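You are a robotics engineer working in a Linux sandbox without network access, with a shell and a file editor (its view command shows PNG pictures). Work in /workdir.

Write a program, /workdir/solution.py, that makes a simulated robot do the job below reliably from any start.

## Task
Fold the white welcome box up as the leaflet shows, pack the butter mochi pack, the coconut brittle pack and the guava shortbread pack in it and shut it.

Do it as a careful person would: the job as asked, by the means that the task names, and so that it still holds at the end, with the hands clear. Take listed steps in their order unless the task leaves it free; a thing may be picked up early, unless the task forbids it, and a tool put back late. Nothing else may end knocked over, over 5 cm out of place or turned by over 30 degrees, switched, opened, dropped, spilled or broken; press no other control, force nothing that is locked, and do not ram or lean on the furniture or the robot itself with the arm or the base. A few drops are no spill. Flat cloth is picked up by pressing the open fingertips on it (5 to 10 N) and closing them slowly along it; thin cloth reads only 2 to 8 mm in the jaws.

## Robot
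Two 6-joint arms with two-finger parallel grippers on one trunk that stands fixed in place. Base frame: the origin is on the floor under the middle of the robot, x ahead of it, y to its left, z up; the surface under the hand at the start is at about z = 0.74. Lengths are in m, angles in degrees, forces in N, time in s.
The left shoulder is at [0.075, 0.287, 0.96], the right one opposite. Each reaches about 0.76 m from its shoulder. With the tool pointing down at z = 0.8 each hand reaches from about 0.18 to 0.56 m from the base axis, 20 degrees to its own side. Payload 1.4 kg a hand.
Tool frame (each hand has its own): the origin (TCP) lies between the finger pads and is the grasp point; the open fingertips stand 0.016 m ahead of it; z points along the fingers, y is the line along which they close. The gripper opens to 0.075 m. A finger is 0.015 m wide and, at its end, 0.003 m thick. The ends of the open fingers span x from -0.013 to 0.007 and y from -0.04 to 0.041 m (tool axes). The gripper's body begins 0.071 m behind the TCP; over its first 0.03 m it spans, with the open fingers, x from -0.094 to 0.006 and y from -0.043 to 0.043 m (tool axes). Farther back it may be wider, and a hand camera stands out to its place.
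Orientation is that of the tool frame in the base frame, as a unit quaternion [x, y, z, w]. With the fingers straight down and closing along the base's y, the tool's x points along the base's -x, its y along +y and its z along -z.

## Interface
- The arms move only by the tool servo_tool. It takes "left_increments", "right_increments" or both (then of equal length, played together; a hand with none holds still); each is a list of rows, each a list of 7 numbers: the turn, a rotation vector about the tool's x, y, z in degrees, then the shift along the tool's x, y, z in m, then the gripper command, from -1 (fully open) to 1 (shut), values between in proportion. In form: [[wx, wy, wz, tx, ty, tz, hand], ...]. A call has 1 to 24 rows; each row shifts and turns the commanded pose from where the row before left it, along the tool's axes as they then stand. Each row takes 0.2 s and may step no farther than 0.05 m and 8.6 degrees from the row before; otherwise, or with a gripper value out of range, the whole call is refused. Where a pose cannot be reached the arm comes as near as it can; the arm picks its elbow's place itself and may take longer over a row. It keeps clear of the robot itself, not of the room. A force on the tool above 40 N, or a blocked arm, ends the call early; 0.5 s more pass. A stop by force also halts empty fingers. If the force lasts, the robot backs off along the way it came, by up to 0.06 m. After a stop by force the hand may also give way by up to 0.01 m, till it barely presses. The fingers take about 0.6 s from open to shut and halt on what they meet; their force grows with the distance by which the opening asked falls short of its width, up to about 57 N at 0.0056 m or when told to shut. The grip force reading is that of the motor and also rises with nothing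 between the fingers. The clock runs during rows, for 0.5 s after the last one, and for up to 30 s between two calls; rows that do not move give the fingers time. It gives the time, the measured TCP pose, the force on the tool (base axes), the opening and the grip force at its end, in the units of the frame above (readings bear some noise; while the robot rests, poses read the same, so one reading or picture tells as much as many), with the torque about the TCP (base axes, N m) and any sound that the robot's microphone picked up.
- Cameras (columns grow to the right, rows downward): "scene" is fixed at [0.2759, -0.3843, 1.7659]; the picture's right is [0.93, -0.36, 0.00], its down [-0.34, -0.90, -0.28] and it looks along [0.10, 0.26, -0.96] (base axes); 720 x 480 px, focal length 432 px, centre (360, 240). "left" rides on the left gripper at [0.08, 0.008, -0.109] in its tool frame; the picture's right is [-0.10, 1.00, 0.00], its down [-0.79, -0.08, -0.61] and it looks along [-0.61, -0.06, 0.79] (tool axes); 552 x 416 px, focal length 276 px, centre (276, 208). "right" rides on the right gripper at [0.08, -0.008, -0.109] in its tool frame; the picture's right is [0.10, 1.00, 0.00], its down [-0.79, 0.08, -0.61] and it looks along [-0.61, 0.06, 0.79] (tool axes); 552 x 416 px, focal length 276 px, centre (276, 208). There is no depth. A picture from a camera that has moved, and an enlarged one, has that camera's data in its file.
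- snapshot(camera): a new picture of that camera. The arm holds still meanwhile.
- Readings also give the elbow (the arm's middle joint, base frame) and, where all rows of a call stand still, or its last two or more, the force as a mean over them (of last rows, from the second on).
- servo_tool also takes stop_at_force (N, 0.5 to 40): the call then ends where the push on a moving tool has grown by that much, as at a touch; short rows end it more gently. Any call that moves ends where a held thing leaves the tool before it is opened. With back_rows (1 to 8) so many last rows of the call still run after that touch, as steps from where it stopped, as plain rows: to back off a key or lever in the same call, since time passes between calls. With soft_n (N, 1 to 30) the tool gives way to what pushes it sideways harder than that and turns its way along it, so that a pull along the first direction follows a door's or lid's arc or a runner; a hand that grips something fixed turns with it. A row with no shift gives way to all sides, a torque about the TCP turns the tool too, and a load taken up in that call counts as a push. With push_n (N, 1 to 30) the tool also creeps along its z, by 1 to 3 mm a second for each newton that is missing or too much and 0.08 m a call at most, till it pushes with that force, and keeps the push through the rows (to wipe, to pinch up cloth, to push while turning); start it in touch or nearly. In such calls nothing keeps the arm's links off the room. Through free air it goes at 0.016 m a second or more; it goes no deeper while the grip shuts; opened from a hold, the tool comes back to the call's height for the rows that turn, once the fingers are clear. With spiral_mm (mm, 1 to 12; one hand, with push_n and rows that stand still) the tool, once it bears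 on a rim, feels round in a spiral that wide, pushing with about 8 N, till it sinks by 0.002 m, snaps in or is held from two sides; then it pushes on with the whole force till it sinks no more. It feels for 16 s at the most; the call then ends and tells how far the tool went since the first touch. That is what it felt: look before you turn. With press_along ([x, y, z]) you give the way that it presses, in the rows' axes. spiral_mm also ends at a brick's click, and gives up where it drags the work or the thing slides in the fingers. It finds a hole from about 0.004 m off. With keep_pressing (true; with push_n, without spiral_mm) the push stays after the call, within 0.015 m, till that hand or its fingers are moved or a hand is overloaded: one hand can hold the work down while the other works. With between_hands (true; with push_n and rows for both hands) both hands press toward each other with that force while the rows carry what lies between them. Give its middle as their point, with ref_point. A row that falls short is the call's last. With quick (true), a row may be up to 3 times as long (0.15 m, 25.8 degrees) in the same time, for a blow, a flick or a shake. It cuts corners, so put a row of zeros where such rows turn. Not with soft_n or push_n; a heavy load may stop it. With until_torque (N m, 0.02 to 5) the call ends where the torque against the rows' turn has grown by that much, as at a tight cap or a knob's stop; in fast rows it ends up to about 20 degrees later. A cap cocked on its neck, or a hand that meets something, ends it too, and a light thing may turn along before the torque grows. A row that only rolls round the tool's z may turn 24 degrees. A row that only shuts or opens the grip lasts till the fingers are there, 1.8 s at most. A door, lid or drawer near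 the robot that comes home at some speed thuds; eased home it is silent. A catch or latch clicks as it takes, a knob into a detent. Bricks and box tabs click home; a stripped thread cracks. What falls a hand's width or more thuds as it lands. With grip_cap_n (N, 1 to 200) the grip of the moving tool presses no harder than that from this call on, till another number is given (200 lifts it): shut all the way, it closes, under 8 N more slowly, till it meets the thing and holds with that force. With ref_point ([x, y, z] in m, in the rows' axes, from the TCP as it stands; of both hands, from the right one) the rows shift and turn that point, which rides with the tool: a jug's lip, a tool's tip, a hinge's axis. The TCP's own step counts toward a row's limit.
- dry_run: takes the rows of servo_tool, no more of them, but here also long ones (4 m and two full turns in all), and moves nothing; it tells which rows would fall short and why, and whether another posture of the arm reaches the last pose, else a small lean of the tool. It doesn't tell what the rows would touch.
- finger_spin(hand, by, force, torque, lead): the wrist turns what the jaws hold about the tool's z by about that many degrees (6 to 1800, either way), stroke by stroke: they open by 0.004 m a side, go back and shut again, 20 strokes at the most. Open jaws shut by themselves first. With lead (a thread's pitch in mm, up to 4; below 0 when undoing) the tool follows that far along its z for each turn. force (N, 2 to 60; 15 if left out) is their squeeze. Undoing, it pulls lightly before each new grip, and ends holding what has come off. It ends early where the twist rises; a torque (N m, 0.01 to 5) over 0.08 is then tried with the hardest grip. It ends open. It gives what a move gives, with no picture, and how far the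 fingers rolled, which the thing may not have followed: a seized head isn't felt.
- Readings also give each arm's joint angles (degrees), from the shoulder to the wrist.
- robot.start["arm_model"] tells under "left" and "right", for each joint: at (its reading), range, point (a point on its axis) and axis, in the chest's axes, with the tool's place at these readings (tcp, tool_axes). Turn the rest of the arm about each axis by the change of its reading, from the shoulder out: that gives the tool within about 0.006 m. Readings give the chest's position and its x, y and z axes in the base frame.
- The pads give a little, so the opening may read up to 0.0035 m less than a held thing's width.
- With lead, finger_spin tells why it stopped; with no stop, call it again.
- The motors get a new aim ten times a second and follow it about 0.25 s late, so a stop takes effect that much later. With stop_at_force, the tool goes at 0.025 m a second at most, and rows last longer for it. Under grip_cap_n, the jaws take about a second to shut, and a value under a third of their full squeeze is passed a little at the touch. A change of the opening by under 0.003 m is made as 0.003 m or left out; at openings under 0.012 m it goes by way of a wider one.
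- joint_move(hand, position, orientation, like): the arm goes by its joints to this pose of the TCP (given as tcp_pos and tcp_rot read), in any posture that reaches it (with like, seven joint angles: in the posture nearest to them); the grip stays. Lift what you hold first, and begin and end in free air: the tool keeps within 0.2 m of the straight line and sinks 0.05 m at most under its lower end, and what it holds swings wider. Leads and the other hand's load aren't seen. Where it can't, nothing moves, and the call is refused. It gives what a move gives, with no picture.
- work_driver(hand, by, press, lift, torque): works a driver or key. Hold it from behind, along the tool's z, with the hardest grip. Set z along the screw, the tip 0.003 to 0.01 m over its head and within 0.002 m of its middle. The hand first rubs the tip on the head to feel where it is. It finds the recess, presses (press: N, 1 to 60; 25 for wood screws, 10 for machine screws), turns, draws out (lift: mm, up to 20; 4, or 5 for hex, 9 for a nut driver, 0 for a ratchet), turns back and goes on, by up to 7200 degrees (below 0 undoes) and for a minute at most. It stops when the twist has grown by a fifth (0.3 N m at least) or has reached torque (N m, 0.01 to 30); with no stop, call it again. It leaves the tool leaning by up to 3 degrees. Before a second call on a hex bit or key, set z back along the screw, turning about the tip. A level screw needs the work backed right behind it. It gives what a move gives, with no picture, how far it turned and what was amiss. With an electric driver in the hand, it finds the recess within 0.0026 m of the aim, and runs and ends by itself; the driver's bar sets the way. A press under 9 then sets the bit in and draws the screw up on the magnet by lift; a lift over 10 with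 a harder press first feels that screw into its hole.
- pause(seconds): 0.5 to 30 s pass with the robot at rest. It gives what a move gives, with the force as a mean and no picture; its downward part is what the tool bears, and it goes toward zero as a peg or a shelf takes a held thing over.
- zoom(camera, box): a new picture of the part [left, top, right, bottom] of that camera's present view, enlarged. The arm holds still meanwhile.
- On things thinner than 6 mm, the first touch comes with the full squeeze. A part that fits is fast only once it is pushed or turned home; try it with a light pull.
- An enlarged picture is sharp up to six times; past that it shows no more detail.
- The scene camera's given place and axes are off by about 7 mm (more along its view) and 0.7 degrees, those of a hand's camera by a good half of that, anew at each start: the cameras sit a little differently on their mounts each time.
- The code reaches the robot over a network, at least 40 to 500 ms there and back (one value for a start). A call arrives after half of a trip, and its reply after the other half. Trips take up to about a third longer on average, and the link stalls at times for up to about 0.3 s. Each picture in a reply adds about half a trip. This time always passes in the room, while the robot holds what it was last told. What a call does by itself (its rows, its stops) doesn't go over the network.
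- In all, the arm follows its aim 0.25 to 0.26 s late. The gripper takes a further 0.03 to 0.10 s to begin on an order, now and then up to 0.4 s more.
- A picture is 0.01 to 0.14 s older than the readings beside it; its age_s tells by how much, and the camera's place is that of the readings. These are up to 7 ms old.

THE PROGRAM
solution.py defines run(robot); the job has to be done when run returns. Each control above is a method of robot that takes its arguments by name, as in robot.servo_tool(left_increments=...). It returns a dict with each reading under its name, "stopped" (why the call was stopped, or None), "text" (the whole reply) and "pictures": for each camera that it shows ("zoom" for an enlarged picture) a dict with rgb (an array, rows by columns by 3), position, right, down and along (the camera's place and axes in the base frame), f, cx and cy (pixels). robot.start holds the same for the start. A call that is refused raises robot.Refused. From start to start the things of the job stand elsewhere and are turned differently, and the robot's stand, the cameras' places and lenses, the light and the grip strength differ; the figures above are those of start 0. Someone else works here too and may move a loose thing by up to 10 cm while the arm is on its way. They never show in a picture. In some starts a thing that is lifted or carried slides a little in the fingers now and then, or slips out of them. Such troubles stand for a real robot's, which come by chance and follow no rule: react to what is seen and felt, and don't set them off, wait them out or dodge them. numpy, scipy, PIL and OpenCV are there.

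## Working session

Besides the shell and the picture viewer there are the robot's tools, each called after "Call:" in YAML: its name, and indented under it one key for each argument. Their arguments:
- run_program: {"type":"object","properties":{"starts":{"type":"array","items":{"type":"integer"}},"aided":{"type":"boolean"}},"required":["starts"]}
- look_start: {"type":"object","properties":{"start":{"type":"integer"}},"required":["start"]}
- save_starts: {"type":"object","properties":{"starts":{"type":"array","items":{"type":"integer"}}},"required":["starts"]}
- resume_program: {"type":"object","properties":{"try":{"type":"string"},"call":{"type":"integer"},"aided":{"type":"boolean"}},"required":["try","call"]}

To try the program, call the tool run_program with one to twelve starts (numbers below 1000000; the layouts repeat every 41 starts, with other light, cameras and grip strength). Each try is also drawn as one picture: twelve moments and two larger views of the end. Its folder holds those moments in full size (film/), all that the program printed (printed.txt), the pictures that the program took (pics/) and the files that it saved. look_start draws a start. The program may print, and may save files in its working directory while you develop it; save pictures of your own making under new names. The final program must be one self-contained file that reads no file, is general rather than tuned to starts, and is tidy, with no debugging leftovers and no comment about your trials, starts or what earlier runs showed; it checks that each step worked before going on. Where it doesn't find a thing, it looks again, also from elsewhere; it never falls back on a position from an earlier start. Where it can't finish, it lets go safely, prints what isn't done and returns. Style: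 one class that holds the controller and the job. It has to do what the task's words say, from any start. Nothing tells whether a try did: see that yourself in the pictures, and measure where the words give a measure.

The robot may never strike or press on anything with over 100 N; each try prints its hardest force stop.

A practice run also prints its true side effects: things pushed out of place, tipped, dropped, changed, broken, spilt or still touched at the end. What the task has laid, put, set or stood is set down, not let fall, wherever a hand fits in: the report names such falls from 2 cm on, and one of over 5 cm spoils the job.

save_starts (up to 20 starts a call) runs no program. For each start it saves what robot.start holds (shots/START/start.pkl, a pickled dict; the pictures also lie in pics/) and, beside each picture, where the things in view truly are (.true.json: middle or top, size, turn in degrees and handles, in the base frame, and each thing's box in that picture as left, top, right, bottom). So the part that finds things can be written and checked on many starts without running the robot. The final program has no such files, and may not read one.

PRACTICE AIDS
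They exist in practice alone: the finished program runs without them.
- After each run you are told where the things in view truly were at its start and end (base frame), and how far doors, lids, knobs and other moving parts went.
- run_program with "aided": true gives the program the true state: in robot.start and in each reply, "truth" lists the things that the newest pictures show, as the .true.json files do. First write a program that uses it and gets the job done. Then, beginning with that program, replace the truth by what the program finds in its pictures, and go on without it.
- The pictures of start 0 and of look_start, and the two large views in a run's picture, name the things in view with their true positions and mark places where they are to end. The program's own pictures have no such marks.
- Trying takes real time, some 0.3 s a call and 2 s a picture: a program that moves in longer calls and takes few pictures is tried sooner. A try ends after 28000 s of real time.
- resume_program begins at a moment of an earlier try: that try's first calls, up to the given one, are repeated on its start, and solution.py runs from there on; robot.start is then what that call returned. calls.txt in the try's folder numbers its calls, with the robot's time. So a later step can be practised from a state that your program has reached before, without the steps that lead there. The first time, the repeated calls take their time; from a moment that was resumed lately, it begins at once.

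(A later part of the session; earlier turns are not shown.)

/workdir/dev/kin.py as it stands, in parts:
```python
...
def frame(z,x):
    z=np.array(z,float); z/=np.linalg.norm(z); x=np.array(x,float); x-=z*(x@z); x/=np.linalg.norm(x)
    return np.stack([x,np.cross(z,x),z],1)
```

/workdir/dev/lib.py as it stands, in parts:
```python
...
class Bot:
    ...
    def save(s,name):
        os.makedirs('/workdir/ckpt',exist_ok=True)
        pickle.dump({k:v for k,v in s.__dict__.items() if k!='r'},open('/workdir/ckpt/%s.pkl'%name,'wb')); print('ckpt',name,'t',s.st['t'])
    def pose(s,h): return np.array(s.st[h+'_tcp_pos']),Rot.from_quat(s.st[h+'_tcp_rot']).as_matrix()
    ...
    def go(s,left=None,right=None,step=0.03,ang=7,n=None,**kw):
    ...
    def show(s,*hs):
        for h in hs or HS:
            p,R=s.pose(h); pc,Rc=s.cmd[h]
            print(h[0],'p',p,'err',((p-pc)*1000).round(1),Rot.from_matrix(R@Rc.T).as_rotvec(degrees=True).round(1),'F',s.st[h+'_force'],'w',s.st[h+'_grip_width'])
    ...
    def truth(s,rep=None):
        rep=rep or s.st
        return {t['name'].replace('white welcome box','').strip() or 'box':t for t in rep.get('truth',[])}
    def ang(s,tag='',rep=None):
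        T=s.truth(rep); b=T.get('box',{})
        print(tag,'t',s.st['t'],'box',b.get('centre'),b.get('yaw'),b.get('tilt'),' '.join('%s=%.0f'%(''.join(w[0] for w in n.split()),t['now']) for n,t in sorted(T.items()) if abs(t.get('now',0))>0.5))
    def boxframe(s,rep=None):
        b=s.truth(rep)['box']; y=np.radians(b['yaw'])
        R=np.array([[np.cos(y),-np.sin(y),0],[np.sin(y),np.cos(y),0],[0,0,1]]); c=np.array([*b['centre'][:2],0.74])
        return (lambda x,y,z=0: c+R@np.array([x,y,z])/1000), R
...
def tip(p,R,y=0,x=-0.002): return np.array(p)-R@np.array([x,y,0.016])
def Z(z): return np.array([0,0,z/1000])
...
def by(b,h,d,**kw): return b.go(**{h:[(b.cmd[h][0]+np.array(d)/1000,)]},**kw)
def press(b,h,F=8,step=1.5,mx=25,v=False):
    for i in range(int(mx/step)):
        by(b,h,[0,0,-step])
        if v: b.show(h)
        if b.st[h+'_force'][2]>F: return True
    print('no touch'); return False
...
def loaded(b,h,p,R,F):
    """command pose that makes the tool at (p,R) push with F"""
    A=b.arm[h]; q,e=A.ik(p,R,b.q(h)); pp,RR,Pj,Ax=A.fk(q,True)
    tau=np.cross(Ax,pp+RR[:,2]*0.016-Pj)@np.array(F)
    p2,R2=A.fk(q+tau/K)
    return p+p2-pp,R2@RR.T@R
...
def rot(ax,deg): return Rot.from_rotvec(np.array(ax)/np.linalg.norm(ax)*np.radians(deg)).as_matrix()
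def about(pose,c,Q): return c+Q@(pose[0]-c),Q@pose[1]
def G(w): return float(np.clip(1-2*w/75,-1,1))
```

Call:
resume_program:
  try: "runs/013_start5"
  call: 27
  aided: true

```text
start 5: the program ran to its end; ended at 112 s after 86 calls; force stops 0; side effects: wb box is still touched; picture: runs/018_start5/film.png
truly, at the start (base frame, m): white welcome box middle [0.519, -0.19, 0.741], turned 170.0 degrees; butter mochi pack middle [0.431, 0.134, 0.751], turned 91.0 degrees; white welcome box inside top [0.519, -0.191, 0.743], turned 170.0 degrees; coconut brittle pack middle [0.577, 0.183, 0.749], turned -99.0 degrees; guava shortbread pack middle [0.583, 0.083, 0.75], turned -98.0 degrees; white welcome box right side middle [0.41, -0.171, 0.741], turned to 0.0 degrees (shut 90.0, open 0.0); white welcome box right front ear middle [0.43, -0.056, 0.741], turned to -0.0 degrees (shut 90.0, open 0.0); white welcome box inner wall middle [0.547, -0.022, 0.741], turned to 0.0 degrees (shut 90.0, open 0.0); white welcome box right back ear middle [0.391, -0.285, 0.741], turned to 0.0 degrees (shut 90.0, open 0.0); white welcome box wall top middle [0.543, -0.049, 0.741], turned to -0.0 degrees (shut 90.0, open 0.0); white welcome box front wall middle [0.538, -0.076, 0.741], turned to -0.0 degrees (shut 90.0, open 0.0); white welcome box back wall middle [0.5, -0.304, 0.741], turned to -0.0 degrees (shut 90.0, open 0.0); white welcome box right lid wing middle [0.382, -0.399, 0.741], turned to 0.0 degrees (shut 90.0, open 0.0); white welcome box left front ear middle [0.648, -0.092, 0.741], turned to -0.0 degrees (shut 90.0, open 0.0)
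truly, at the end (base frame, m): white welcome box middle [0.486, -0.144, 0.741], turned 179.0 degrees; butter mochi pack middle [0.431, 0.134, 0.751], turned 91.0 degrees; white welcome box inside top [0.486, -0.145, 0.743], turned 179.0 degrees; coconut brittle pack middle [0.577, 0.183, 0.749], turned -99.0 degrees; guava shortbread pack middle [0.583, 0.083, 0.75], turned -98.0 degrees; white welcome box front wall middle [0.488, -0.028, 0.742], turned to 0.0 degrees (shut 90.0, open 0.0); white welcome box left front ear middle [0.599, -0.029, 0.742], turned to 0.0 degrees (shut 90.0, open 0.0); white welcome box wall top middle [0.489, -0.001, 0.742], turned to -0.0 degrees (shut 90.0, open 0.0); white welcome box right side middle [0.375, -0.141, 0.741], turned to -0.0 degrees (shut 90.0, open 0.0); white welcome box right back ear middle [0.373, -0.256, 0.742], turned to 0.1 degrees (shut 90.0, open 0.0); white welcome box inner wall middle [0.49, 0.026, 0.742], turned to -0.0 degrees (shut 90.0, open 0.0); white welcome box left side middle [0.596, -0.146, 0.742], turned to 0.0 degrees (shut 90.0, open 0.0); white welcome box back wall middle [0.483, -0.259, 0.742], turned to -0.0 degrees (shut 90.0, open 0.0); white welcome box right front ear middle [0.378, -0.024, 0.742], turned to 0.0 degrees (shut 90.0, open 0.0); white welcome box right lid wing middle [0.38, -0.371, 0.742], turned to 0.0 degrees (shut 90.0, open 0.0); white welcome box left back ear middle [0.593, -0.261, 0.742], turned to 0.0 degrees (shut 90.0, open 0.0)
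truly, parts that move: white welcome box right side turns from 90 (shut) to 0 (open) degrees: 0 at the start, 0 to 0.5 on the way, -0 at the end; white welcome box right front ear turns from 90 (shut) to 0 (open) degrees: -0 at the start, -0 to 0.1 on the way, 0 at the end; white welcome box inner wall turns from 90 (shut) to 0 (open) degrees: 0 at the start, 0 to 0 on the way, -0 at the end; white welcome box right back ear turns from 90 (shut) to 0 (open) degrees: 0 at the start, 0 to 0.1 on the way, 0.1 at the end; white welcome box wall top turns from 90 (shut) to 0 (open) degrees: -0 at the start, -0 to -0 on the way, -0 at the end; white welcome box front wall turns from 90 (shut) to 0 (open) degrees: -0 at the start, -0 to -0 on the way, 0 at the end; white welcome box back wall turns from 90 (shut) to 0 (open) degrees: -0 at the start, -0 to -0 on the way, -0 at the end; white welcome box right lid wing turns from 90 (shut) to 0 (open) degrees: 0 at the start, 0 to 0 on the way, 0 at the end
 t 36.0 box [0.474, -0.139, 0.741] 172.0 0 
l p [ 0.5222 -0.0639  0.755 ] err [ 22.5 -36.2  32.8] [-9.5 -5.4 -0.9] F [-0.4, -2.5, 23.0] w 0.0
ckpt e t 36.0
r p [ 0.364  -0.1707  0.7608] err [-20.3  -7.6  -3.5] [-1.   4.7 -0.9] F [-8.0, -2.0, -0.3] w 0.0504
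8 -0.33333333333333326 10 z0 -0.7 e -8.0 [-0.0, -0.0, -0.0]
rest t 51.2 box [0.483, -0.143, 0.741] 177.0 0 
r p [ 0.3856 -0.1772  0.7722] err [-2.3 -1.8  0.4] [ 0.1  0.8 -0.3] F [-2.0, -0.9, 0.7] w 0.0497
20 -0.33333333333333326 10 z0 -1.5 e -21.5 [-0.0, -0.0, -0.0]
rest t 66.5 box [0.484, -0.143, 0.741] 178.0 0 
r p [ 0.3776 -0.1791  0.7774] err [-0.2 -1.3  1.7] [ 0.3 -0.1 -0.3] F [1.1, 2.1, -2.1] w 0.0497
32 -0.33333333333333326 10 z0 -1.5 e -17.2 [-0.0, -0.0, -0.0]
rest t 81.9 box [0.484, -0.143, 0.741] 178.0 0 
r p [ 0.3625 -0.1773  0.7619] err [-3.6 -1.8 -0.1] [ 0.1  0.8 -0.5] F [-0.3, 0.6, -0.7] w 0.0
16 1 10 z0 -1.3 e -22.1 [-0.0, -0.0, -0.0]
rest t 96.7 box [0.485, -0.144, 0.741] 179.0 0 
r p [ 0.3677 -0.1886  0.7638] err [-10.5  -4.1  -2.3] [-0.3  2.2 -0.7] F [-3.9, 2.1, -2.0] w 0.0508
20 -0.33333333333333326 5 z0 -1.2 e -0.5 [-0.0, -0.0, -0.0]
rest t 112.0 box [0.486, -0.144, 0.741] 179.0 0 
ckpt f t 112.0
```

```bash
cd /workdir; cat >> dev/lib.py <<'EOF'
def pinch(b,h,edge,d,xdir,cap=14,Fz=28,pitch=0,yaw=0,gap=5,W=75,angles=None,part='right side',v=False,phi0=-1.3):
    """edge: point on the free edge at table level, d: unit vector from edge to hinge"""
    d=rot([0,0,1],yaw)@d
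    ax=np.cross(d,[0,0,-1]); ax=ax if np.cross(ax,-d)[2]>0 else -ax
    x=ax if ax@xdir>0 else -ax
    R=frame(np.array([0,0,-1])*np.cos(np.radians(pitch))-x*np.sin(np.radians(pitch)),x)
    c=edge+d*(W/2-gap)/1000+Z(1.5)
    P=lambda phi,cc: about((tip(c,R,0,0.005 if pitch>5 else -0.008 if pitch<-5 else -0.002),R),cc,rot(ax,phi))
    p,R1=P(phi0,c)
    b.go(**{h:[(p+Z(30),R1,G(W)),(p+Z(4),R1)]},grip_cap_n=200)
    press(b,h,6,1); dz=b.pose(h)[0][2]-p[2]+0.0005
    phi=phi0
    for i in range(4):
        p,R1=P(phi,c); b.go(**{h:[loaded(b,h,p+[0,0,dz],R1,[0,0,-Fz])]})
        T=np.array(b.st[h+'_wrist_torque'])@ax
        if abs(T+0.1)<0.4: break
        phi+=np.clip((T+0.1)/0.6,-1.5,1.5)
    b.go(**{h:[(None,None,1)]},grip_cap_n=cap)
    w0=b.st[h+'_grip_width']; cB=c+d*(w0/2+0.002); out=[]
    for a in angles or (3,6,8,10,12,14,16,19,22,25,28,32,36,40):
        w=b.st[h+'_grip_width']; p,R1=P(phi,c)
        b.go(**{h:[loaded(b,h,*about((p+d*(w0-w)/2+[0,0,dz],R1),cB,rot(ax,a)),[0,0,-Fz])]},n=2)
        out.append(b.truth()[part]['now'])
        if v: b.show(h)
        if out[-1]<a-3: break
    print('cap',cap,'pitch',pitch,'yaw',yaw,'W',W,'phi %.1f w0 %.1f'%(phi,w0*1000),out)
    return out
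EOF
cat > solution.py <<'EOF'
import sys; sys.path.insert(0,'/workdir/dev')
from lib import *
def run(robot):
    b=Bot(robot,'a'); h='right'
    b.cmd[h]=b.pose(h); by(b,h,[0,0,30])
    for kw in (dict(cap=6),dict(cap=24,Fz=36),dict(pitch=20),dict(pitch=-20),dict(yaw=20),dict(yaw=-20),dict(W=60)):
        B,Rb=b.boxframe()
        pinch(b,h,B(135,0,0),-Rb[:,0],Rb[:,1],**kw)
        b.go(right=[(b.pose(h)[0]+Z(5),b.pose(h)[1],-1)],n=3); by(b,h,[0,0,60]); b.ang('rest')
        if b.truth()['right side']['now']>3: break
    b.save('f')
EOF
```

```text
(no output)
```

Call:
resume_program:
  try: "runs/011_start5"
  call: 19
  aided: true

```text
start 5: the program ran to its end; ended at 56 s after 28 calls; force stops 0; side effects: none; picture: runs/019_start5/film.png
truly, at the start (base frame, m): white welcome box middle [0.519, -0.19, 0.741], turned 170.0 degrees; butter mochi pack middle [0.431, 0.134, 0.751], turned 91.0 degrees; white welcome box inside top [0.519, -0.191, 0.743], turned 170.0 degrees; coconut brittle pack middle [0.577, 0.183, 0.749], turned -99.0 degrees; guava shortbread pack middle [0.583, 0.083, 0.75], turned -98.0 degrees; white welcome box right side middle [0.41, -0.171, 0.741], turned to 0.0 degrees (shut 90.0, open 0.0); white welcome box right front ear middle [0.43, -0.056, 0.741], turned to -0.0 degrees (shut 90.0, open 0.0); white welcome box inner wall middle [0.547, -0.022, 0.741], turned to 0.0 degrees (shut 90.0, open 0.0); white welcome box right back ear middle [0.391, -0.285, 0.741], turned to 0.0 degrees (shut 90.0, open 0.0); white welcome box wall top middle [0.543, -0.049, 0.741], turned to -0.0 degrees (shut 90.0, open 0.0); white welcome box front wall middle [0.538, -0.076, 0.741], turned to -0.0 degrees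 (shut 90.0, open 0.0); white welcome box back wall middle [0.5, -0.304, 0.741], turned to -0.0 degrees (shut 90.0, open 0.0); white welcome box right lid wing middle [0.382, -0.399, 0.741], turned to 0.0 degrees (shut 90.0, open 0.0); white welcome box left front ear middle [0.648, -0.092, 0.741], turned to -0.0 degrees (shut 90.0, open 0.0)
truly, at the end (base frame, m): white welcome box middle [0.518, -0.19, 0.742], turned 171.0 degrees; butter mochi pack middle [0.431, 0.134, 0.751], turned 91.0 degrees; white welcome box inside top [0.518, -0.192, 0.743], turned 171.0 degrees; coconut brittle pack middle [0.577, 0.183, 0.749], turned -99.0 degrees; guava shortbread pack middle [0.583, 0.083, 0.75], turned -98.0 degrees; white welcome box right side middle [0.409, -0.172, 0.744], turned to 7.1 degrees (shut 90.0, open 0.0); white welcome box right front ear middle [0.428, -0.056, 0.744], turned to 0.0 degrees (shut 90.0, open 0.0); white welcome box right back ear middle [0.39, -0.286, 0.744], turned to 0.0 degrees (shut 90.0, open 0.0); white welcome box front wall middle [0.537, -0.076, 0.742], turned to 0.4 degrees (shut 90.0, open 0.0); white welcome box back wall middle [0.499, -0.304, 0.742], turned to 0.0 degrees (shut 90.0, open 0.0); white welcome box wall top middle [0.541, -0.049, 0.742], turned to -0.0 degrees (shut 90.0, open 0.0); white welcome box inner wall middle [0.546, -0.022, 0.742], turned to -0.0 degrees (shut 90.0, open 0.0); white welcome box left side middle [0.627, -0.208, 0.742], turned to 0.0 degrees (shut 90.0, open 0.0); white welcome box left front ear middle [0.646, -0.092, 0.742], turned to 0.4 degrees (shut 90.0, open 0.0); white welcome box left back ear middle [0.608, -0.322, 0.742], turned to 0.0 degrees (shut 90.0, open 0.0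); white welcome box right lid wing middle [0.381, -0.4, 0.742], turned to 0.0 degrees (shut 90.0, open 0.0)
truly, parts that move: white welcome box right side turns from 90 (shut) to 0 (open) degrees: 0 at the start, 0 to 23.4 on the way, 7.1 at the end; white welcome box right front ear turns from 90 (shut) to 0 (open) degrees: -0 at the start, -0 to -0 on the way, 0 at the end; white welcome box inner wall turns from 90 (shut) to 0 (open) degrees: 0 at the start, 0 to 0 on the way, -0 at the end; white welcome box right back ear turns from 90 (shut) to 0 (open) degrees: 0 at the start, 0 to 0 on the way, 0 at the end; white welcome box wall top turns from 90 (shut) to 0 (open) degrees: -0 at the start, -0 to -0 on the way, -0 at the end; white welcome box front wall turns from 90 (shut) to 0 (open) degrees: -0 at the start, -0 to 0.4 on the way, 0.4 at the end; white welcome box back wall turns from 90 (shut) to 0 (open) degrees: -0 at the start, -0 to 0.1 on the way, 0 at the end; white welcome box right lid wing turns from 90 (shut) to 0 (open) degrees: 0 at the start, 0 to 0 on the way, 0 at the end
cap 6 pitch 0 yaw 0 W 75 phi -1.2 w0 64.4 [4.9, 9.1, 11.2, 0.0]
rest t 35.9 box [0.517, -0.19, 0.742] 171.0 0 
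cap 24 pitch 0 yaw 0 W 75 phi -1.3 w0 68.9 [4.3, 8.2, 11.6, 14.5, 17.9, 20.8, 23.4, 7.1]
rest t 55.5 box [0.518, -0.19, 0.742] 171.0 0 rs=7
ckpt f t 55.5
```

```bash
cd /workdir; cat > solution.py <<'EOF'
import sys; sys.path.insert(0,'/workdir/dev')
from lib import *
def run(robot):
    b=Bot(robot,'f'); h='right'
    B,Rb=b.boxframe(); d=-Rb[:,0]
    pinch(b,h,B(135,0,0),-Rb[:,0],Rb[:,1],cap=16,Fz=22,angles=(5,10,15,20,25,30,35))
    b.go(right=[(b.pose(h)[0]+Z(5),b.pose(h)[1],-1)],n=3); by(b,h,[0,0,60]); b.ang('rest')
    robot.pause(seconds=10); by(b,h,[0,0,1]); b.ang('later')
    def P(a,r):
        B,Rb=b.boxframe(); d=-Rb[:,0]
        u=-d*np.cos(np.radians(a))+Z(1000)*np.sin(np.radians(a))
        R=frame(-u,Rb[:,1]); return tip(B(86.5,0,1.5)+u*r/1000,R),R
    a=max(50,b.truth()['right side']['now'])
    b.go(right=[(*P(a,80),G(50)),P(a,18)],grip_cap_n=200); b.ang('in')
    b.go(right=[(None,None,1)],grip_cap_n=30); b.ang('grip'); b.show(h)
    for top in (70,90,105,120,135):
        b.go(right=[P(x,18) for x in np.linspace(a,top,8)]); b.show(h); b.ang('top %d'%top)
        a=top-20
        b.go(right=[P(x,18) for x in np.linspace(top,top-10,3)]); 
        b.go(right=[(*P(a,18),G(40))],n=4); b.ang('   rest')
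        robot.pause(seconds=10); by(b,h,[0,0,0]); b.ang('   later')
        if top==105: b.save('g'); robot.snapshot(camera='right')
        a=b.truth()['right side']['now']
        b.go(right=[P(a,18),(None,None,1)]);
    b.go(right=[(None,None,-1)]); b.go(right=[P(a,80)]); b.ang('end')
EOF
```

```text
(no output)
```

Call:
resume_program:
  try: "runs/019_start5"
  call: 47
  aided: true

```text
start 5: the program ran to its end; ended at 202 s after 52 calls; force stops 3, the hardest at 52 N; side effects: none; picture: runs/020_start5/film.png
truly, at the start (base frame, m): white welcome box middle [0.519, -0.19, 0.741], turned 170.0 degrees; butter mochi pack middle [0.431, 0.134, 0.751], turned 91.0 degrees; white welcome box inside top [0.519, -0.191, 0.743], turned 170.0 degrees; coconut brittle pack middle [0.577, 0.183, 0.749], turned -99.0 degrees; guava shortbread pack middle [0.583, 0.083, 0.75], turned -98.0 degrees; white welcome box right side middle [0.41, -0.171, 0.741], turned to 0.0 degrees (shut 90.0, open 0.0); white welcome box right front ear middle [0.43, -0.056, 0.741], turned to -0.0 degrees (shut 90.0, open 0.0); white welcome box inner wall middle [0.547, -0.022, 0.741], turned to 0.0 degrees (shut 90.0, open 0.0); white welcome box right back ear middle [0.391, -0.285, 0.741], turned to 0.0 degrees (shut 90.0, open 0.0); white welcome box wall top middle [0.543, -0.049, 0.741], turned to -0.0 degrees (shut 90.0, open 0.0); white welcome box front wall middle [0.538, -0.076, 0.741], turned to -0.0 degrees (shut 90.0, open 0.0); white welcome box back wall middle [0.5, -0.304, 0.741], turned to -0.0 degrees (shut 90.0, open 0.0); white welcome box right lid wing middle [0.382, -0.399, 0.741], turned to 0.0 degrees (shut 90.0, open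 0.0); white welcome box left front ear middle [0.648, -0.092, 0.741], turned to -0.0 degrees (shut 90.0, open 0.0)
truly, at the end (base frame, m): white welcome box middle [0.535, -0.232, 0.742], turned 156.0 degrees; butter mochi pack middle [0.431, 0.134, 0.751], turned 91.0 degrees; white welcome box inside top [0.534, -0.233, 0.743], turned 156.0 degrees; coconut brittle pack middle [0.577, 0.183, 0.749], turned -99.0 degrees; guava shortbread pack middle [0.583, 0.083, 0.75], turned -98.0 degrees; white welcome box right side middle [0.434, -0.188, 0.747], turned to 12.4 degrees (shut 90.0, open 0.0); white welcome box right back ear middle [0.388, -0.293, 0.747], turned to 0.1 degrees (shut 90.0, open 0.0); white welcome box right front ear middle [0.481, -0.08, 0.747], turned to 0.3 degrees (shut 90.0, open 0.0); white welcome box front wall middle [0.581, -0.125, 0.742], turned to 0.6 degrees (shut 90.0, open 0.0); white welcome box back wall middle [0.489, -0.338, 0.741], turned to -0.0 degrees (shut 90.0, open 0.0); white welcome box wall top middle [0.592, -0.1, 0.742], turned to -0.0 degrees (shut 90.0, open 0.0); white welcome box inner wall middle [0.603, -0.076, 0.742], turned to -0.0 degrees (shut 90.0, open 0.0); white welcome box right lid wing middle [0.351, -0.402, 0.742], turned to 1.0 degrees (shut 90.0, open 0.0); white welcome box left side middle [0.636, -0.276, 0.742], turned to 0.1 degrees (shut 90.0, open 0.0); white welcome box lid middle [0.445, -0.439, 0.741], turned to 0.0 degrees (shut 90.0, open 0.0); white welcome box left back ear middle [0.59, -0.381, 0.742], turned to 0.4 degrees (shut 90.0, open 0.0)
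truly, parts that move: white welcome box right side turns from 90 (shut) to 0 (open) degrees: 0 at the start, 0 to 39.7 on the way, 12.4 at the end; white welcome box right front ear turns from 90 (shut) to 0 (open) degrees: -0 at the start, -0 to 0.3 on the way, 0.3 at the end; white welcome box inner wall turns from 90 (shut) to 0 (open) degrees: 0 at the start, 0 to 0 on the way, -0 at the end; white welcome box right back ear turns from 90 (shut) to 0 (open) degrees: 0 at the start, 0 to 0.1 on the way, 0.1 at the end; white welcome box wall top turns from 90 (shut) to 0 (open) degrees: -0 at the start, -0 to -0 on the way, -0 at the end; white welcome box front wall turns from 90 (shut) to 0 (open) degrees: -0 at the start, -0 to 1.2 on the way, 0.6 at the end; white welcome box back wall turns from 90 (shut) to 0 (open) degrees: -0 at the start, -0 to 1.7 on the way, -0 at the end; white welcome box right lid wing turns from 90 (shut) to 0 (open) degrees: 0 at the start, 0 to 1 on the way, 1 at the end
ter t 109.5 box [0.534, -0.214, 0.742] 161.0 0 lbe=1 lfe=1 rlw=1 rs=10
  >> ['stopped in row 7 (right hand): the force on the tool passed its limit at 52 N (the readings are from after the stop); the commanded pose is now the measured one']
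r p [ 0.4519 -0.1863  0.774 ] err [ 0.3  1.4 -1.5] [0.  0.  0.9] F [-6.4, -1.5, 0.7] w 0.0
top 90 t 115.1 box [0.534, -0.214, 0.742] 161.0 0 lfe=1 rlw=1 rs=12
   rest t 117.6 box [0.534, -0.214, 0.742] 161.0 0 lfe=1 rlw=1 rs=12
   later t 128.9 box [0.534, -0.214, 0.742] 161.0 0 lfe=1 rlw=1 rs=12
r p [ 0.4649 -0.1928  0.7728] err [ 2.2  2.2 -1.5] [-0.1  0.4  0.9] F [-8.7, -1.0, 0.9] w 0.0003
top 105 t 136.0 box [0.536, -0.221, 0.742] 159.0 0 lfe=1 rlw=1 rs=12
   rest t 138.6 box [0.536, -0.221, 0.742] 159.0 0 lfe=1 rlw=1 rs=12
   later t 149.9 box [0.536, -0.221, 0.742] 159.0 0 lfe=1 rlw=1 rs=12
ckpt g t 149.9
  >> ['right hand out of reach, approached as far as the arm can: row 22 (row 22: joint 4 at its end (1 is at the shoulder); short by 0.003 m and 5.0 degrees)']
r p [ 0.4682 -0.1978  0.7707] err [0. 0. 0.] [0. 0. 0.] F [-9.0, -2.2, 1.3] w 0.0003
top 120 t 159.1 box [0.536, -0.226, 0.741] 158.0 0 fw=1 lfe=1 rlw=1 rs=12
  >> ['right hand out of reach, approached as far as the arm can: row 1 (row 1: joint 4 at its end (1 is at the shoulder); short by 0.005 m and 7.0 degrees)']
   rest t 161.3 box [0.536, -0.226, 0.741] 158.0 0 fw=1 lfe=1 rlw=1 rs=12
   later t 172.6 box [0.536, -0.226, 0.741] 158.0 0 fw=1 lfe=1 rlw=1 rs=12
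  >> ['right hand out of reach, approached as far as the arm can: row 19 (row 19: joint 4 at its end (1 is at the shoulder); short by 0.003 m and 3.0 degrees)']
r p [ 0.4672 -0.2024  0.7725] err [0. 0. 0.] [0. 0. 0.] F [-10.9, -2.2, 1.3] w 0.0
top 135 t 181.6 box [0.535, -0.228, 0.742] 157.0 0 fw=1 lfe=1 rlw=1 rs=12
  >> ['right hand out of reach, approached as far as the arm can: row 1 (row 1: joint 4 at its end (1 is at the shoulder); short by 0.005 m and 7.0 degrees)']
   rest t 183.7 box [0.535, -0.228, 0.742] 157.0 0 fw=1 lfe=1 rlw=1 rs=12
   later t 195.0 box [0.535, -0.228, 0.742] 157.0 0 fw=1 lfe=1 rlw=1 rs=12
  >> ['stopped in row 1 (right hand): the force on the tool passed its limit at 51 N (the readings are from after the stop); the commanded pose is now the measured one']
  >> ["right hand out of reach, approached as far as the arm can: row 3 (row 3: the arm would meet the robot's body; short by 0.005 m and 1.0 degrees)"]
end t 202.4 box [0.535, -0.232, 0.742] 156.0 0 fw=1 rlw=1 rs=12
```

```bash
cd /workdir && ls && ls dev runs ckpt && cat dev/lib.py && cat dev/kin.py
```

```text
ckpt
dev
pics
runs
shots
solution.py
start0
ckpt:
a.pkl
b.pkl
c.pkl
d.pkl
e.pkl
f.pkl
g.pkl
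x.pkl

dev:
__pycache__
geo.py
kin.py
lib.py
mont.py
rect.py

runs:
002_start2
003_start2
004_start2
005_start2
006_start5
007_start5
008_start5
009_start5
010_start5
011_start5
012_start5
013_start5
014_start5
015_start5
016_start5
017_start5
018_start5
019_start5
020_start5
import numpy as np, pickle, os
from scipy.spatial.transform import Rotation as Rot
from kin import *
np.set_printoptions(precision=4,suppress=True,linewidth=200)
HS=('left','right')
class Bot:
    def __init__(s,robot,name=None):
        s.r=robot; s.st=robot.start
        if robot.start['t']>0:
            s.__dict__.update(pickle.load(open('/workdir/ckpt/%s.pkl'%name,'rb'))); s.st=robot.start; return
        s.g={h:-1 for h in HS}; s.cmd={h:s.pose(h) for h in HS}
        s.arm={h:Arm(robot.start['arm_model'][h],np.array(robot.start['chest position'])) for h in HS}
        s.cam0={k:dict(v) for k,v in robot.start['pictures'].items()}
    def save(s,name):
        os.makedirs('/workdir/ckpt',exist_ok=True)
        pickle.dump({k:v for k,v in s.__dict__.items() if k!='r'},open('/workdir/ckpt/%s.pkl'%name,'wb')); print('ckpt',name,'t',s.st['t'])
    def pose(s,h): return np.array(s.st[h+'_tcp_pos']),Rot.from_quat(s.st[h+'_tcp_rot']).as_matrix()
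    def q(s,h): return np.radians(np.array(s.st[h+'_joint angles'])[[0,1,3,4,5,6]])
    def rows(s,h,way,n=None,step=0.03,ang=7):
        p0,R0=s.cmd[h]; rows=[]
        for w in way:
            p,R,g=(list(w)+[None,None])[:3]
            p=p0 if p is None else np.array(p,float); R=R0 if R is None else R
            if g is not None: s.g[h]=g
            rv=Rot.from_matrix(R0.T@R).as_rotvec()
            m=n or int(max(1,np.ceil(np.linalg.norm(p-p0)/step),np.ceil(np.degrees(np.linalg.norm(rv))/ang)))
            for i in range(m):
                Ri=R0@Rot.from_rotvec(rv*i/m).as_matrix()
                rows.append([float(x) for x in (*np.degrees(rv/m),*(Ri.T@(p-p0)/m),s.g[h])])
            p0,R0=p,R
        s.cmd[h]=(p0,R0)
        return rows
    def go(s,left=None,right=None,step=0.03,ang=7,n=None,**kw):
        rr={h:s.rows(h,w,n,step,ang) for h,w in(('left',left),('right',right)) if w}
        m=max(len(r) for r in rr.values())
        for h in rr: rr[h]+=[[0]*6+[s.g[h]]]*(m-len(rr[h]))
        for i in range(0,m,24):
            s.st=s.r.servo_tool(**{h+'_increments':r[i:i+24] for h,r in rr.items()},**kw)
            extra=[l for l in s.st['text'].split('\n') if not l.startswith(tuple(h+x for h in HS for x in ('_',' joints allow'))+('t:','chest','stops so'))]
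            if extra: print('  >>',extra)
            for h in rr:
                if h+' hand out of reach' in s.st['text']: s.cmd[h]=s.pose(h)
            if s.st['stopped']:
                for h in rr: s.cmd[h]=s.pose(h)
                break
        return s.st
    def show(s,*hs):
        for h in hs or HS:
            p,R=s.pose(h); pc,Rc=s.cmd[h]
            print(h[0],'p',p,'err',((p-pc)*1000).round(1),Rot.from_matrix(R@Rc.T).as_rotvec(degrees=True).round(1),'F',s.st[h+'_force'],'w',s.st[h+'_grip_width'])
    def zoom_at(s,P,size,cam='scene',c=None):
        c=c or s.cam0[cam]
        d=np.array(P)-c['position']; z=d@c['along']; u=c['cx']+c['f']*(d@c['right'])/z; v=c['cy']+c['f']*(d@c['down'])/z
        H,W=c['rgb'].shape[:2]
        h=min(H/2,c['f']*size/z/2); w=h*W/H
        u=np.clip(u,w,W-w); v=np.clip(v,h,H-h)
        return s.r.zoom(camera=cam,box=[int(u-w),int(v-h),int(u+w),int(v+h)])
    def truth(s,rep=None):
        rep=rep or s.st
        return {t['name'].replace('white welcome box','').strip() or 'box':t for t in rep.get('truth',[])}
    def ang(s,tag='',rep=None):
        T=s.truth(rep); b=T.get('box',{})
        print(tag,'t',s.st['t'],'box',b.get('centre'),b.get('yaw'),b.get('tilt'),' '.join('%s=%.0f'%(''.join(w[0] for w in n.split()),t['now']) for n,t in sorted(T.items()) if abs(t.get('now',0))>0.5))
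    def boxframe(s,rep=None):
        b=s.truth(rep)['box']; y=np.radians(b['yaw'])
        R=np.array([[np.cos(y),-np.sin(y),0],[np.sin(y),np.cos(y),0],[0,0,1]]); c=np.array([*b['centre'][:2],0.74])
        return (lambda x,y,z=0: c+R@np.array([x,y,z])/1000), R
def az(a,el=0):
    a,el=np.radians(a),np.radians(el); return np.array([np.cos(a)*np.cos(el),np.sin(a)*np.cos(el),np.sin(el)])
def tip(p,R,y=0,x=-0.002): return np.array(p)-R@np.array([x,y,0.016])
def Z(z): return np.array([0,0,z/1000])
def touch(b,h,depth=0.02,f=4,d=(0,0,-1),step=0.0012):
    p,R=b.cmd[h]
    st=b.go(**{h:[(p+np.array(d)*depth,)]},step=step,stop_at_force=f)
    return st['stopped']
def by(b,h,d,**kw): return b.go(**{h:[(b.cmd[h][0]+np.array(d)/1000,)]},**kw)
def press(b,h,F=8,step=1.5,mx=25,v=False):
    for i in range(int(mx/step)):
        by(b,h,[0,0,-step])
        if v: b.show(h)
        if b.st[h+'_force'][2]>F: return True
    print('no touch'); return False
K=np.array([350,400,300,20,22,20.])
def loaded(b,h,p,R,F):
    """command pose that makes the tool at (p,R) push with F"""
    A=b.arm[h]; q,e=A.ik(p,R,b.q(h)); pp,RR,Pj,Ax=A.fk(q,True)
    tau=np.cross(Ax,pp+RR[:,2]*0.016-Pj)@np.array(F)
    p2,R2=A.fk(q+tau/K)
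    return p+p2-pp,R2@RR.T@R
def taus(b,h):
    A=b.arm[h]; q=b.q(h); p,RR,Pj,Ax=A.fk(q,True); pm,Rm=b.pose(h); pc,Rc=b.cmd[h]
    qc,e=A.ik(p+pc-pm,Rc@Rm.T@RR,q)
    tau=np.cross(Ax,p-Pj)@np.array(b.st[h+'_force'])+Ax@np.array(b.st[h+'_wrist_torque'])
    print('   dq',np.degrees(q-qc).round(2),'tau',tau.round(2))
def rot(ax,deg): return Rot.from_rotvec(np.array(ax)/np.linalg.norm(ax)*np.radians(deg)).as_matrix()
def about(pose,c,Q): return c+Q@(pose[0]-c),Q@pose[1]
def G(w): return float(np.clip(1-2*w/75,-1,1))
def pinch(b,h,edge,d,xdir,cap=14,Fz=28,pitch=0,yaw=0,gap=5,W=75,angles=None,part='right side',v=False,phi0=-1.3):
    """edge: point on the free edge at table level, d: unit vector from edge to hinge"""
    d=rot([0,0,1],yaw)@d
    ax=np.cross(d,[0,0,-1]); ax=ax if np.cross(ax,-d)[2]>0 else -ax
    x=ax if ax@xdir>0 else -ax
    R=frame(np.array([0,0,-1])*np.cos(np.radians(pitch))-x*np.sin(np.radians(pitch)),x)
    c=edge+d*(W/2-gap)/1000+Z(1.5)
    P=lambda phi,cc: about((tip(c,R,0,0.005 if pitch>5 else -0.008 if pitch<-5 else -0.002),R),cc,rot(ax,phi))
    p,R1=P(phi0,c)
    b.go(**{h:[(p+Z(30),R1,G(W)),(p+Z(4),R1)]},grip_cap_n=200)
    press(b,h,6,1); dz=b.pose(h)[0][2]-p[2]+0.0005
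    phi=phi0
    for i in range(4):
        p,R1=P(phi,c); b.go(**{h:[loaded(b,h,p+[0,0,dz],R1,[0,0,-Fz])]})
        T=np.array(b.st[h+'_wrist_torque'])@ax
        if abs(T+0.1)<0.4: break
        phi+=np.clip((T+0.1)/0.6,-1.5,1.5)
    b.go(**{h:[(None,None,1)]},grip_cap_n=cap)
    w0=b.st[h+'_grip_width']; cB=c+d*(w0/2+0.002); out=[]
    for a in angles or (3,6,8,10,12,14,16,19,22,25,28,32,36,40):
        w=b.st[h+'_grip_width']; p,R1=P(phi,c)
        b.go(**{h:[loaded(b,h,*about((p+d*(w0-w)/2+[0,0,dz],R1),cB,rot(ax,a)),[0,0,-Fz])]},n=2)
        out.append(b.truth()[part]['now'])
        if v: b.show(h)
        if out[-1]<a-3: break
    print('cap',cap,'pitch',pitch,'yaw',yaw,'W',W,'phi %.1f w0 %.1f'%(phi,w0*1000),out)
    return out
import numpy as np
from scipy.spatial.transform import Rotation as Rot
def rodr(a,t):
    K=np.array([[0,-a[2],a[1]],[a[2],0,-a[0]],[-a[1],a[0],0]]); return np.eye(3)+np.sin(t)*K+(1-np.cos(t))*K@K
class Arm:
    def __init__(s,m,chest=(0,0,0.96)):
        k=[0,1,3,4,5,6]
        s.at=np.radians(np.array(m['at'])[k]); s.rng=np.radians(np.array(m['range'])[k])
        s.pt=np.array(m['point'])[k]+chest; s.ax=np.array(m['axis'])[k]; s.ax/=np.linalg.norm(s.ax,axis=1)[:,None]
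        s.tcp=np.array(m['tcp'])+chest; s.R=Rot.from_matrix(np.array(m['tool_axes']).T).as_matrix()
    def fk(s,q,full=False):
        R=np.eye(3); t=np.zeros(3); P=[];A=[]
        for i in range(6):
            P.append(R@s.pt[i]+t); A.append(R@s.ax[i])
            Q=rodr(s.ax[i],q[i]-s.at[i]); t=t+R@(s.pt[i]-Q@s.pt[i]); R=R@Q
        p=R@s.tcp+t
        if full: return p,R@s.R,np.array(P),np.array(A)
        return p,R@s.R
    def ik(s,p,R,q0=None,it=60):
        q=s.at.copy() if q0 is None else np.array(q0,float)
        for i in range(it):
            pp,RR,P,A=s.fk(q,True)
            e=np.r_[p-pp,0.2*Rot.from_matrix(R@RR.T).as_rotvec()]
            if np.linalg.norm(e)<1e-5: break
            J=np.vstack([np.cross(A,pp-P).T,0.2*A.T])
            dq=J.T@np.linalg.solve(J@J.T+1e-4*np.eye(6),e)
            dq*=min(1,0.4/np.abs(dq).max())
            q=np.clip(q+dq,s.rng[:,0],s.rng[:,1])
        return q,np.linalg.norm(e)
def frame(z,x):
    z=np.array(z,float); z/=np.linalg.norm(z); x=np.array(x,float); x-=z*(x@z); x/=np.linalg.norm(x)
    return np.stack([x,np.cross(z,x),z],1)
```

```bash
cd /workdir && cat solution.py && head -c 5000 runs/020_start5/printed.txt
```

```text
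import sys; sys.path.insert(0,'/workdir/dev')
from lib import *
def run(robot):
    b=Bot(robot,'f'); h='right'
    B,Rb=b.boxframe(); d=-Rb[:,0]
    pinch(b,h,B(135,0,0),-Rb[:,0],Rb[:,1],cap=16,Fz=22,angles=(5,10,15,20,25,30,35))
    b.go(right=[(b.pose(h)[0]+Z(5),b.pose(h)[1],-1)],n=3); by(b,h,[0,0,60]); b.ang('rest')
    robot.pause(seconds=10); by(b,h,[0,0,1]); b.ang('later')
    def P(a,r):
        B,Rb=b.boxframe(); d=-Rb[:,0]
        u=-d*np.cos(np.radians(a))+Z(1000)*np.sin(np.radians(a))
        R=frame(-u,Rb[:,1]); return tip(B(86.5,0,1.5)+u*r/1000,R),R
    a=max(50,b.truth()['right side']['now'])
    b.go(right=[(*P(a,80),G(50)),P(a,18)],grip_cap_n=200); b.ang('in')
    b.go(right=[(None,None,1)],grip_cap_n=30); b.ang('grip'); b.show(h)
    for top in (70,90,105,120,135):
        b.go(right=[P(x,18) for x in np.linspace(a,top,8)]); b.show(h); b.ang('top %d'%top)
        a=top-20
        b.go(right=[P(x,18) for x in np.linspace(top,top-10,3)]); 
        b.go(right=[(*P(a,18),G(40))],n=4); b.ang('   rest')
        robot.pause(seconds=10); by(b,h,[0,0,0]); b.ang('   later')
        if top==105: b.save('g'); robot.snapshot(camera='right')
        a=b.truth()['right side']['now']
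        b.go(right=[P(a,18),(None,None,1)]);
    b.go(right=[(None,None,-1)]); b.go(right=[P(a,80)]); b.ang('end')
  >> ['stopped in row 2 (right hand): the force on the tool passed its limit at 40 N (the readings are from after the stop); the commanded pose is now the measured one']
cap 16 pitch 0 yaw 0 W 75 phi -0.7 w0 66.1 [16.1, 23.4, 30.9, 36.7, 39.7, 13.8]
  >> ['right hand out of reach, approached as far as the arm can: row 1 (row 1: joint 4 at its end (1 is at the shoulder); short by 0.03 m and 0.0 degrees)']
rest t 76.4 box [0.532, -0.194, 0.742] 168.0 0 rs=11
later t 87.7 box [0.532, -0.194, 0.742] 169.0 0 rs=11
in t 91.1 box [0.542, -0.218, 0.751] 159.0 6 bw=2 fw=1 rlw=1 rs=6
grip t 93.2 box [0.539, -0.217, 0.741] 160.0 0 fw=1 lbe=1 lfe=1 rlw=1 rs=12
r p [ 0.4316 -0.175   0.757 ] err [  6.3   0.3 -10.5] [ 1.1 -1.3  2.3] F [-0.2, 0.5, 1.1] w 0.0
r p [ 0.4521 -0.1845  0.7624] err [  6.    0.8 -11. ] [ 1.1 -1.3  2.1] F [-4.6, -2.0, 1.0] w 0.0
top 70 t 95.6 box [0.539, -0.217, 0.741] 160.0 0 fw=1 lbe=1 lfe=1 rlw=1 rs=12
   rest t 98.2 box [0.534, -0.214, 0.742] 161.0 0 lbe=1 lfe=1 rlw=1 rs=10
   later t 109.5 box [0.534, -0.214, 0.742] 161.0 0 lbe=1 lfe=1 rlw=1 rs=10
  >> ['stopped in row 7 (right hand): the force on the tool passed its limit at 52 N (the readings are from after the stop); the commanded pose is now the measured one']
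r p [ 0.4519 -0.1863  0.774 ] err [ 0.3  1.4 -1.5] [0.  0.  0.9] F [-6.4, -1.5, 0.7] w 0.0
top 90 t 115.1 box [0.534, -0.214, 0.742] 161.0 0 lfe=1 rlw=1 rs=12
   rest t 117.6 box [0.534, -0.214, 0.742] 161.0 0 lfe=1 rlw=1 rs=12
   later t 128.9 box [0.534, -0.214, 0.742] 161.0 0 lfe=1 rlw=1 rs=12
r p [ 0.4649 -0.1928  0.7728] err [ 2.2  2.2 -1.5] [-0.1  0.4  0.9] F [-8.7, -1.0, 0.9] w 0.0003
top 105 t 136.0 box [0.536, -0.221, 0.742] 159.0 0 lfe=1 rlw=1 rs=12
   rest t 138.6 box [0.536, -0.221, 0.742] 159.0 0 lfe=1 rlw=1 rs=12
   later t 149.9 box [0.536, -0.221, 0.742] 159.0 0 lfe=1 rlw=1 rs=12
ckpt g t 149.9
  >> ['right hand out of reach, approached as far as the arm can: row 22 (row 22: joint 4 at its end (1 is at the shoulder); short by 0.003 m and 5.0 degrees)']
r p [ 0.4682 -0.1978  0.7707] err [0. 0. 0.] [0. 0. 0.] F [-9.0, -2.2, 1.3] w 0.0003
top 120 t 159.1 box [0.536, -0.226, 0.741] 158.0 0 fw=1 lfe=1 rlw=1 rs=12
  >> ['right hand out of reach, approached as far as the arm can: row 1 (row 1: joint 4 at its end (1 is at the shoulder); short by 0.005 m and 7.0 degrees)']
   rest t 161.3 box [0.536, -0.226, 0.741] 158.0 0 fw=1 lfe=1 rlw=1 rs=12
   later t 172.6 box [0.536, -0.226, 0.741] 158.0 0 fw=1 lfe=1 rlw=1 rs=12
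  >> ['right hand out of reach, approached as far as the arm can: row 19 (row 19: joint 4 at its end (1 is at the shoulder); short by 0.003 m and 3.0 degrees)']
r p [ 0.4672 -0.2024  0.7725] err [0. 0. 0.] [0. 0. 0.] F [-10.9, -2.2, 1.3] w 0.0
top 135 t 181.6 box [0.535, -0.228, 0.742] 157.0 0 fw=1 lfe=1 rlw=1 rs=12
  >> ['right hand out of reach, approached as far as the arm can: row 1 (row 1: joint 4 at its end (1 is at the shoulder); short by 0.005 m and 7.0 degrees)']
   rest t 183.7 box [0.535, -0.228, 0.742] 157.0 0 fw=1 lfe=1 rlw=1 rs=12
   later t 195.0 box [0.535, -0.228, 0.742] 157.0 0 fw=1 lfe=1 rlw=1 rs=12
  >> ['stopped in row 1 (right hand): the force on the tool passed its limit at 51 N (the readings are from after the stop); the commanded pose is now the measured one']
  >> ["right hand out of reach, approached as far as the arm can: row 3 (row 3: the arm would meet the robot's body; short by 0.005 m and 1.0 degrees)"]
end t 202.4 box [0.535, -0.232, 0.742] 156.0 0 fw=1 rlw=1 rs=12
```

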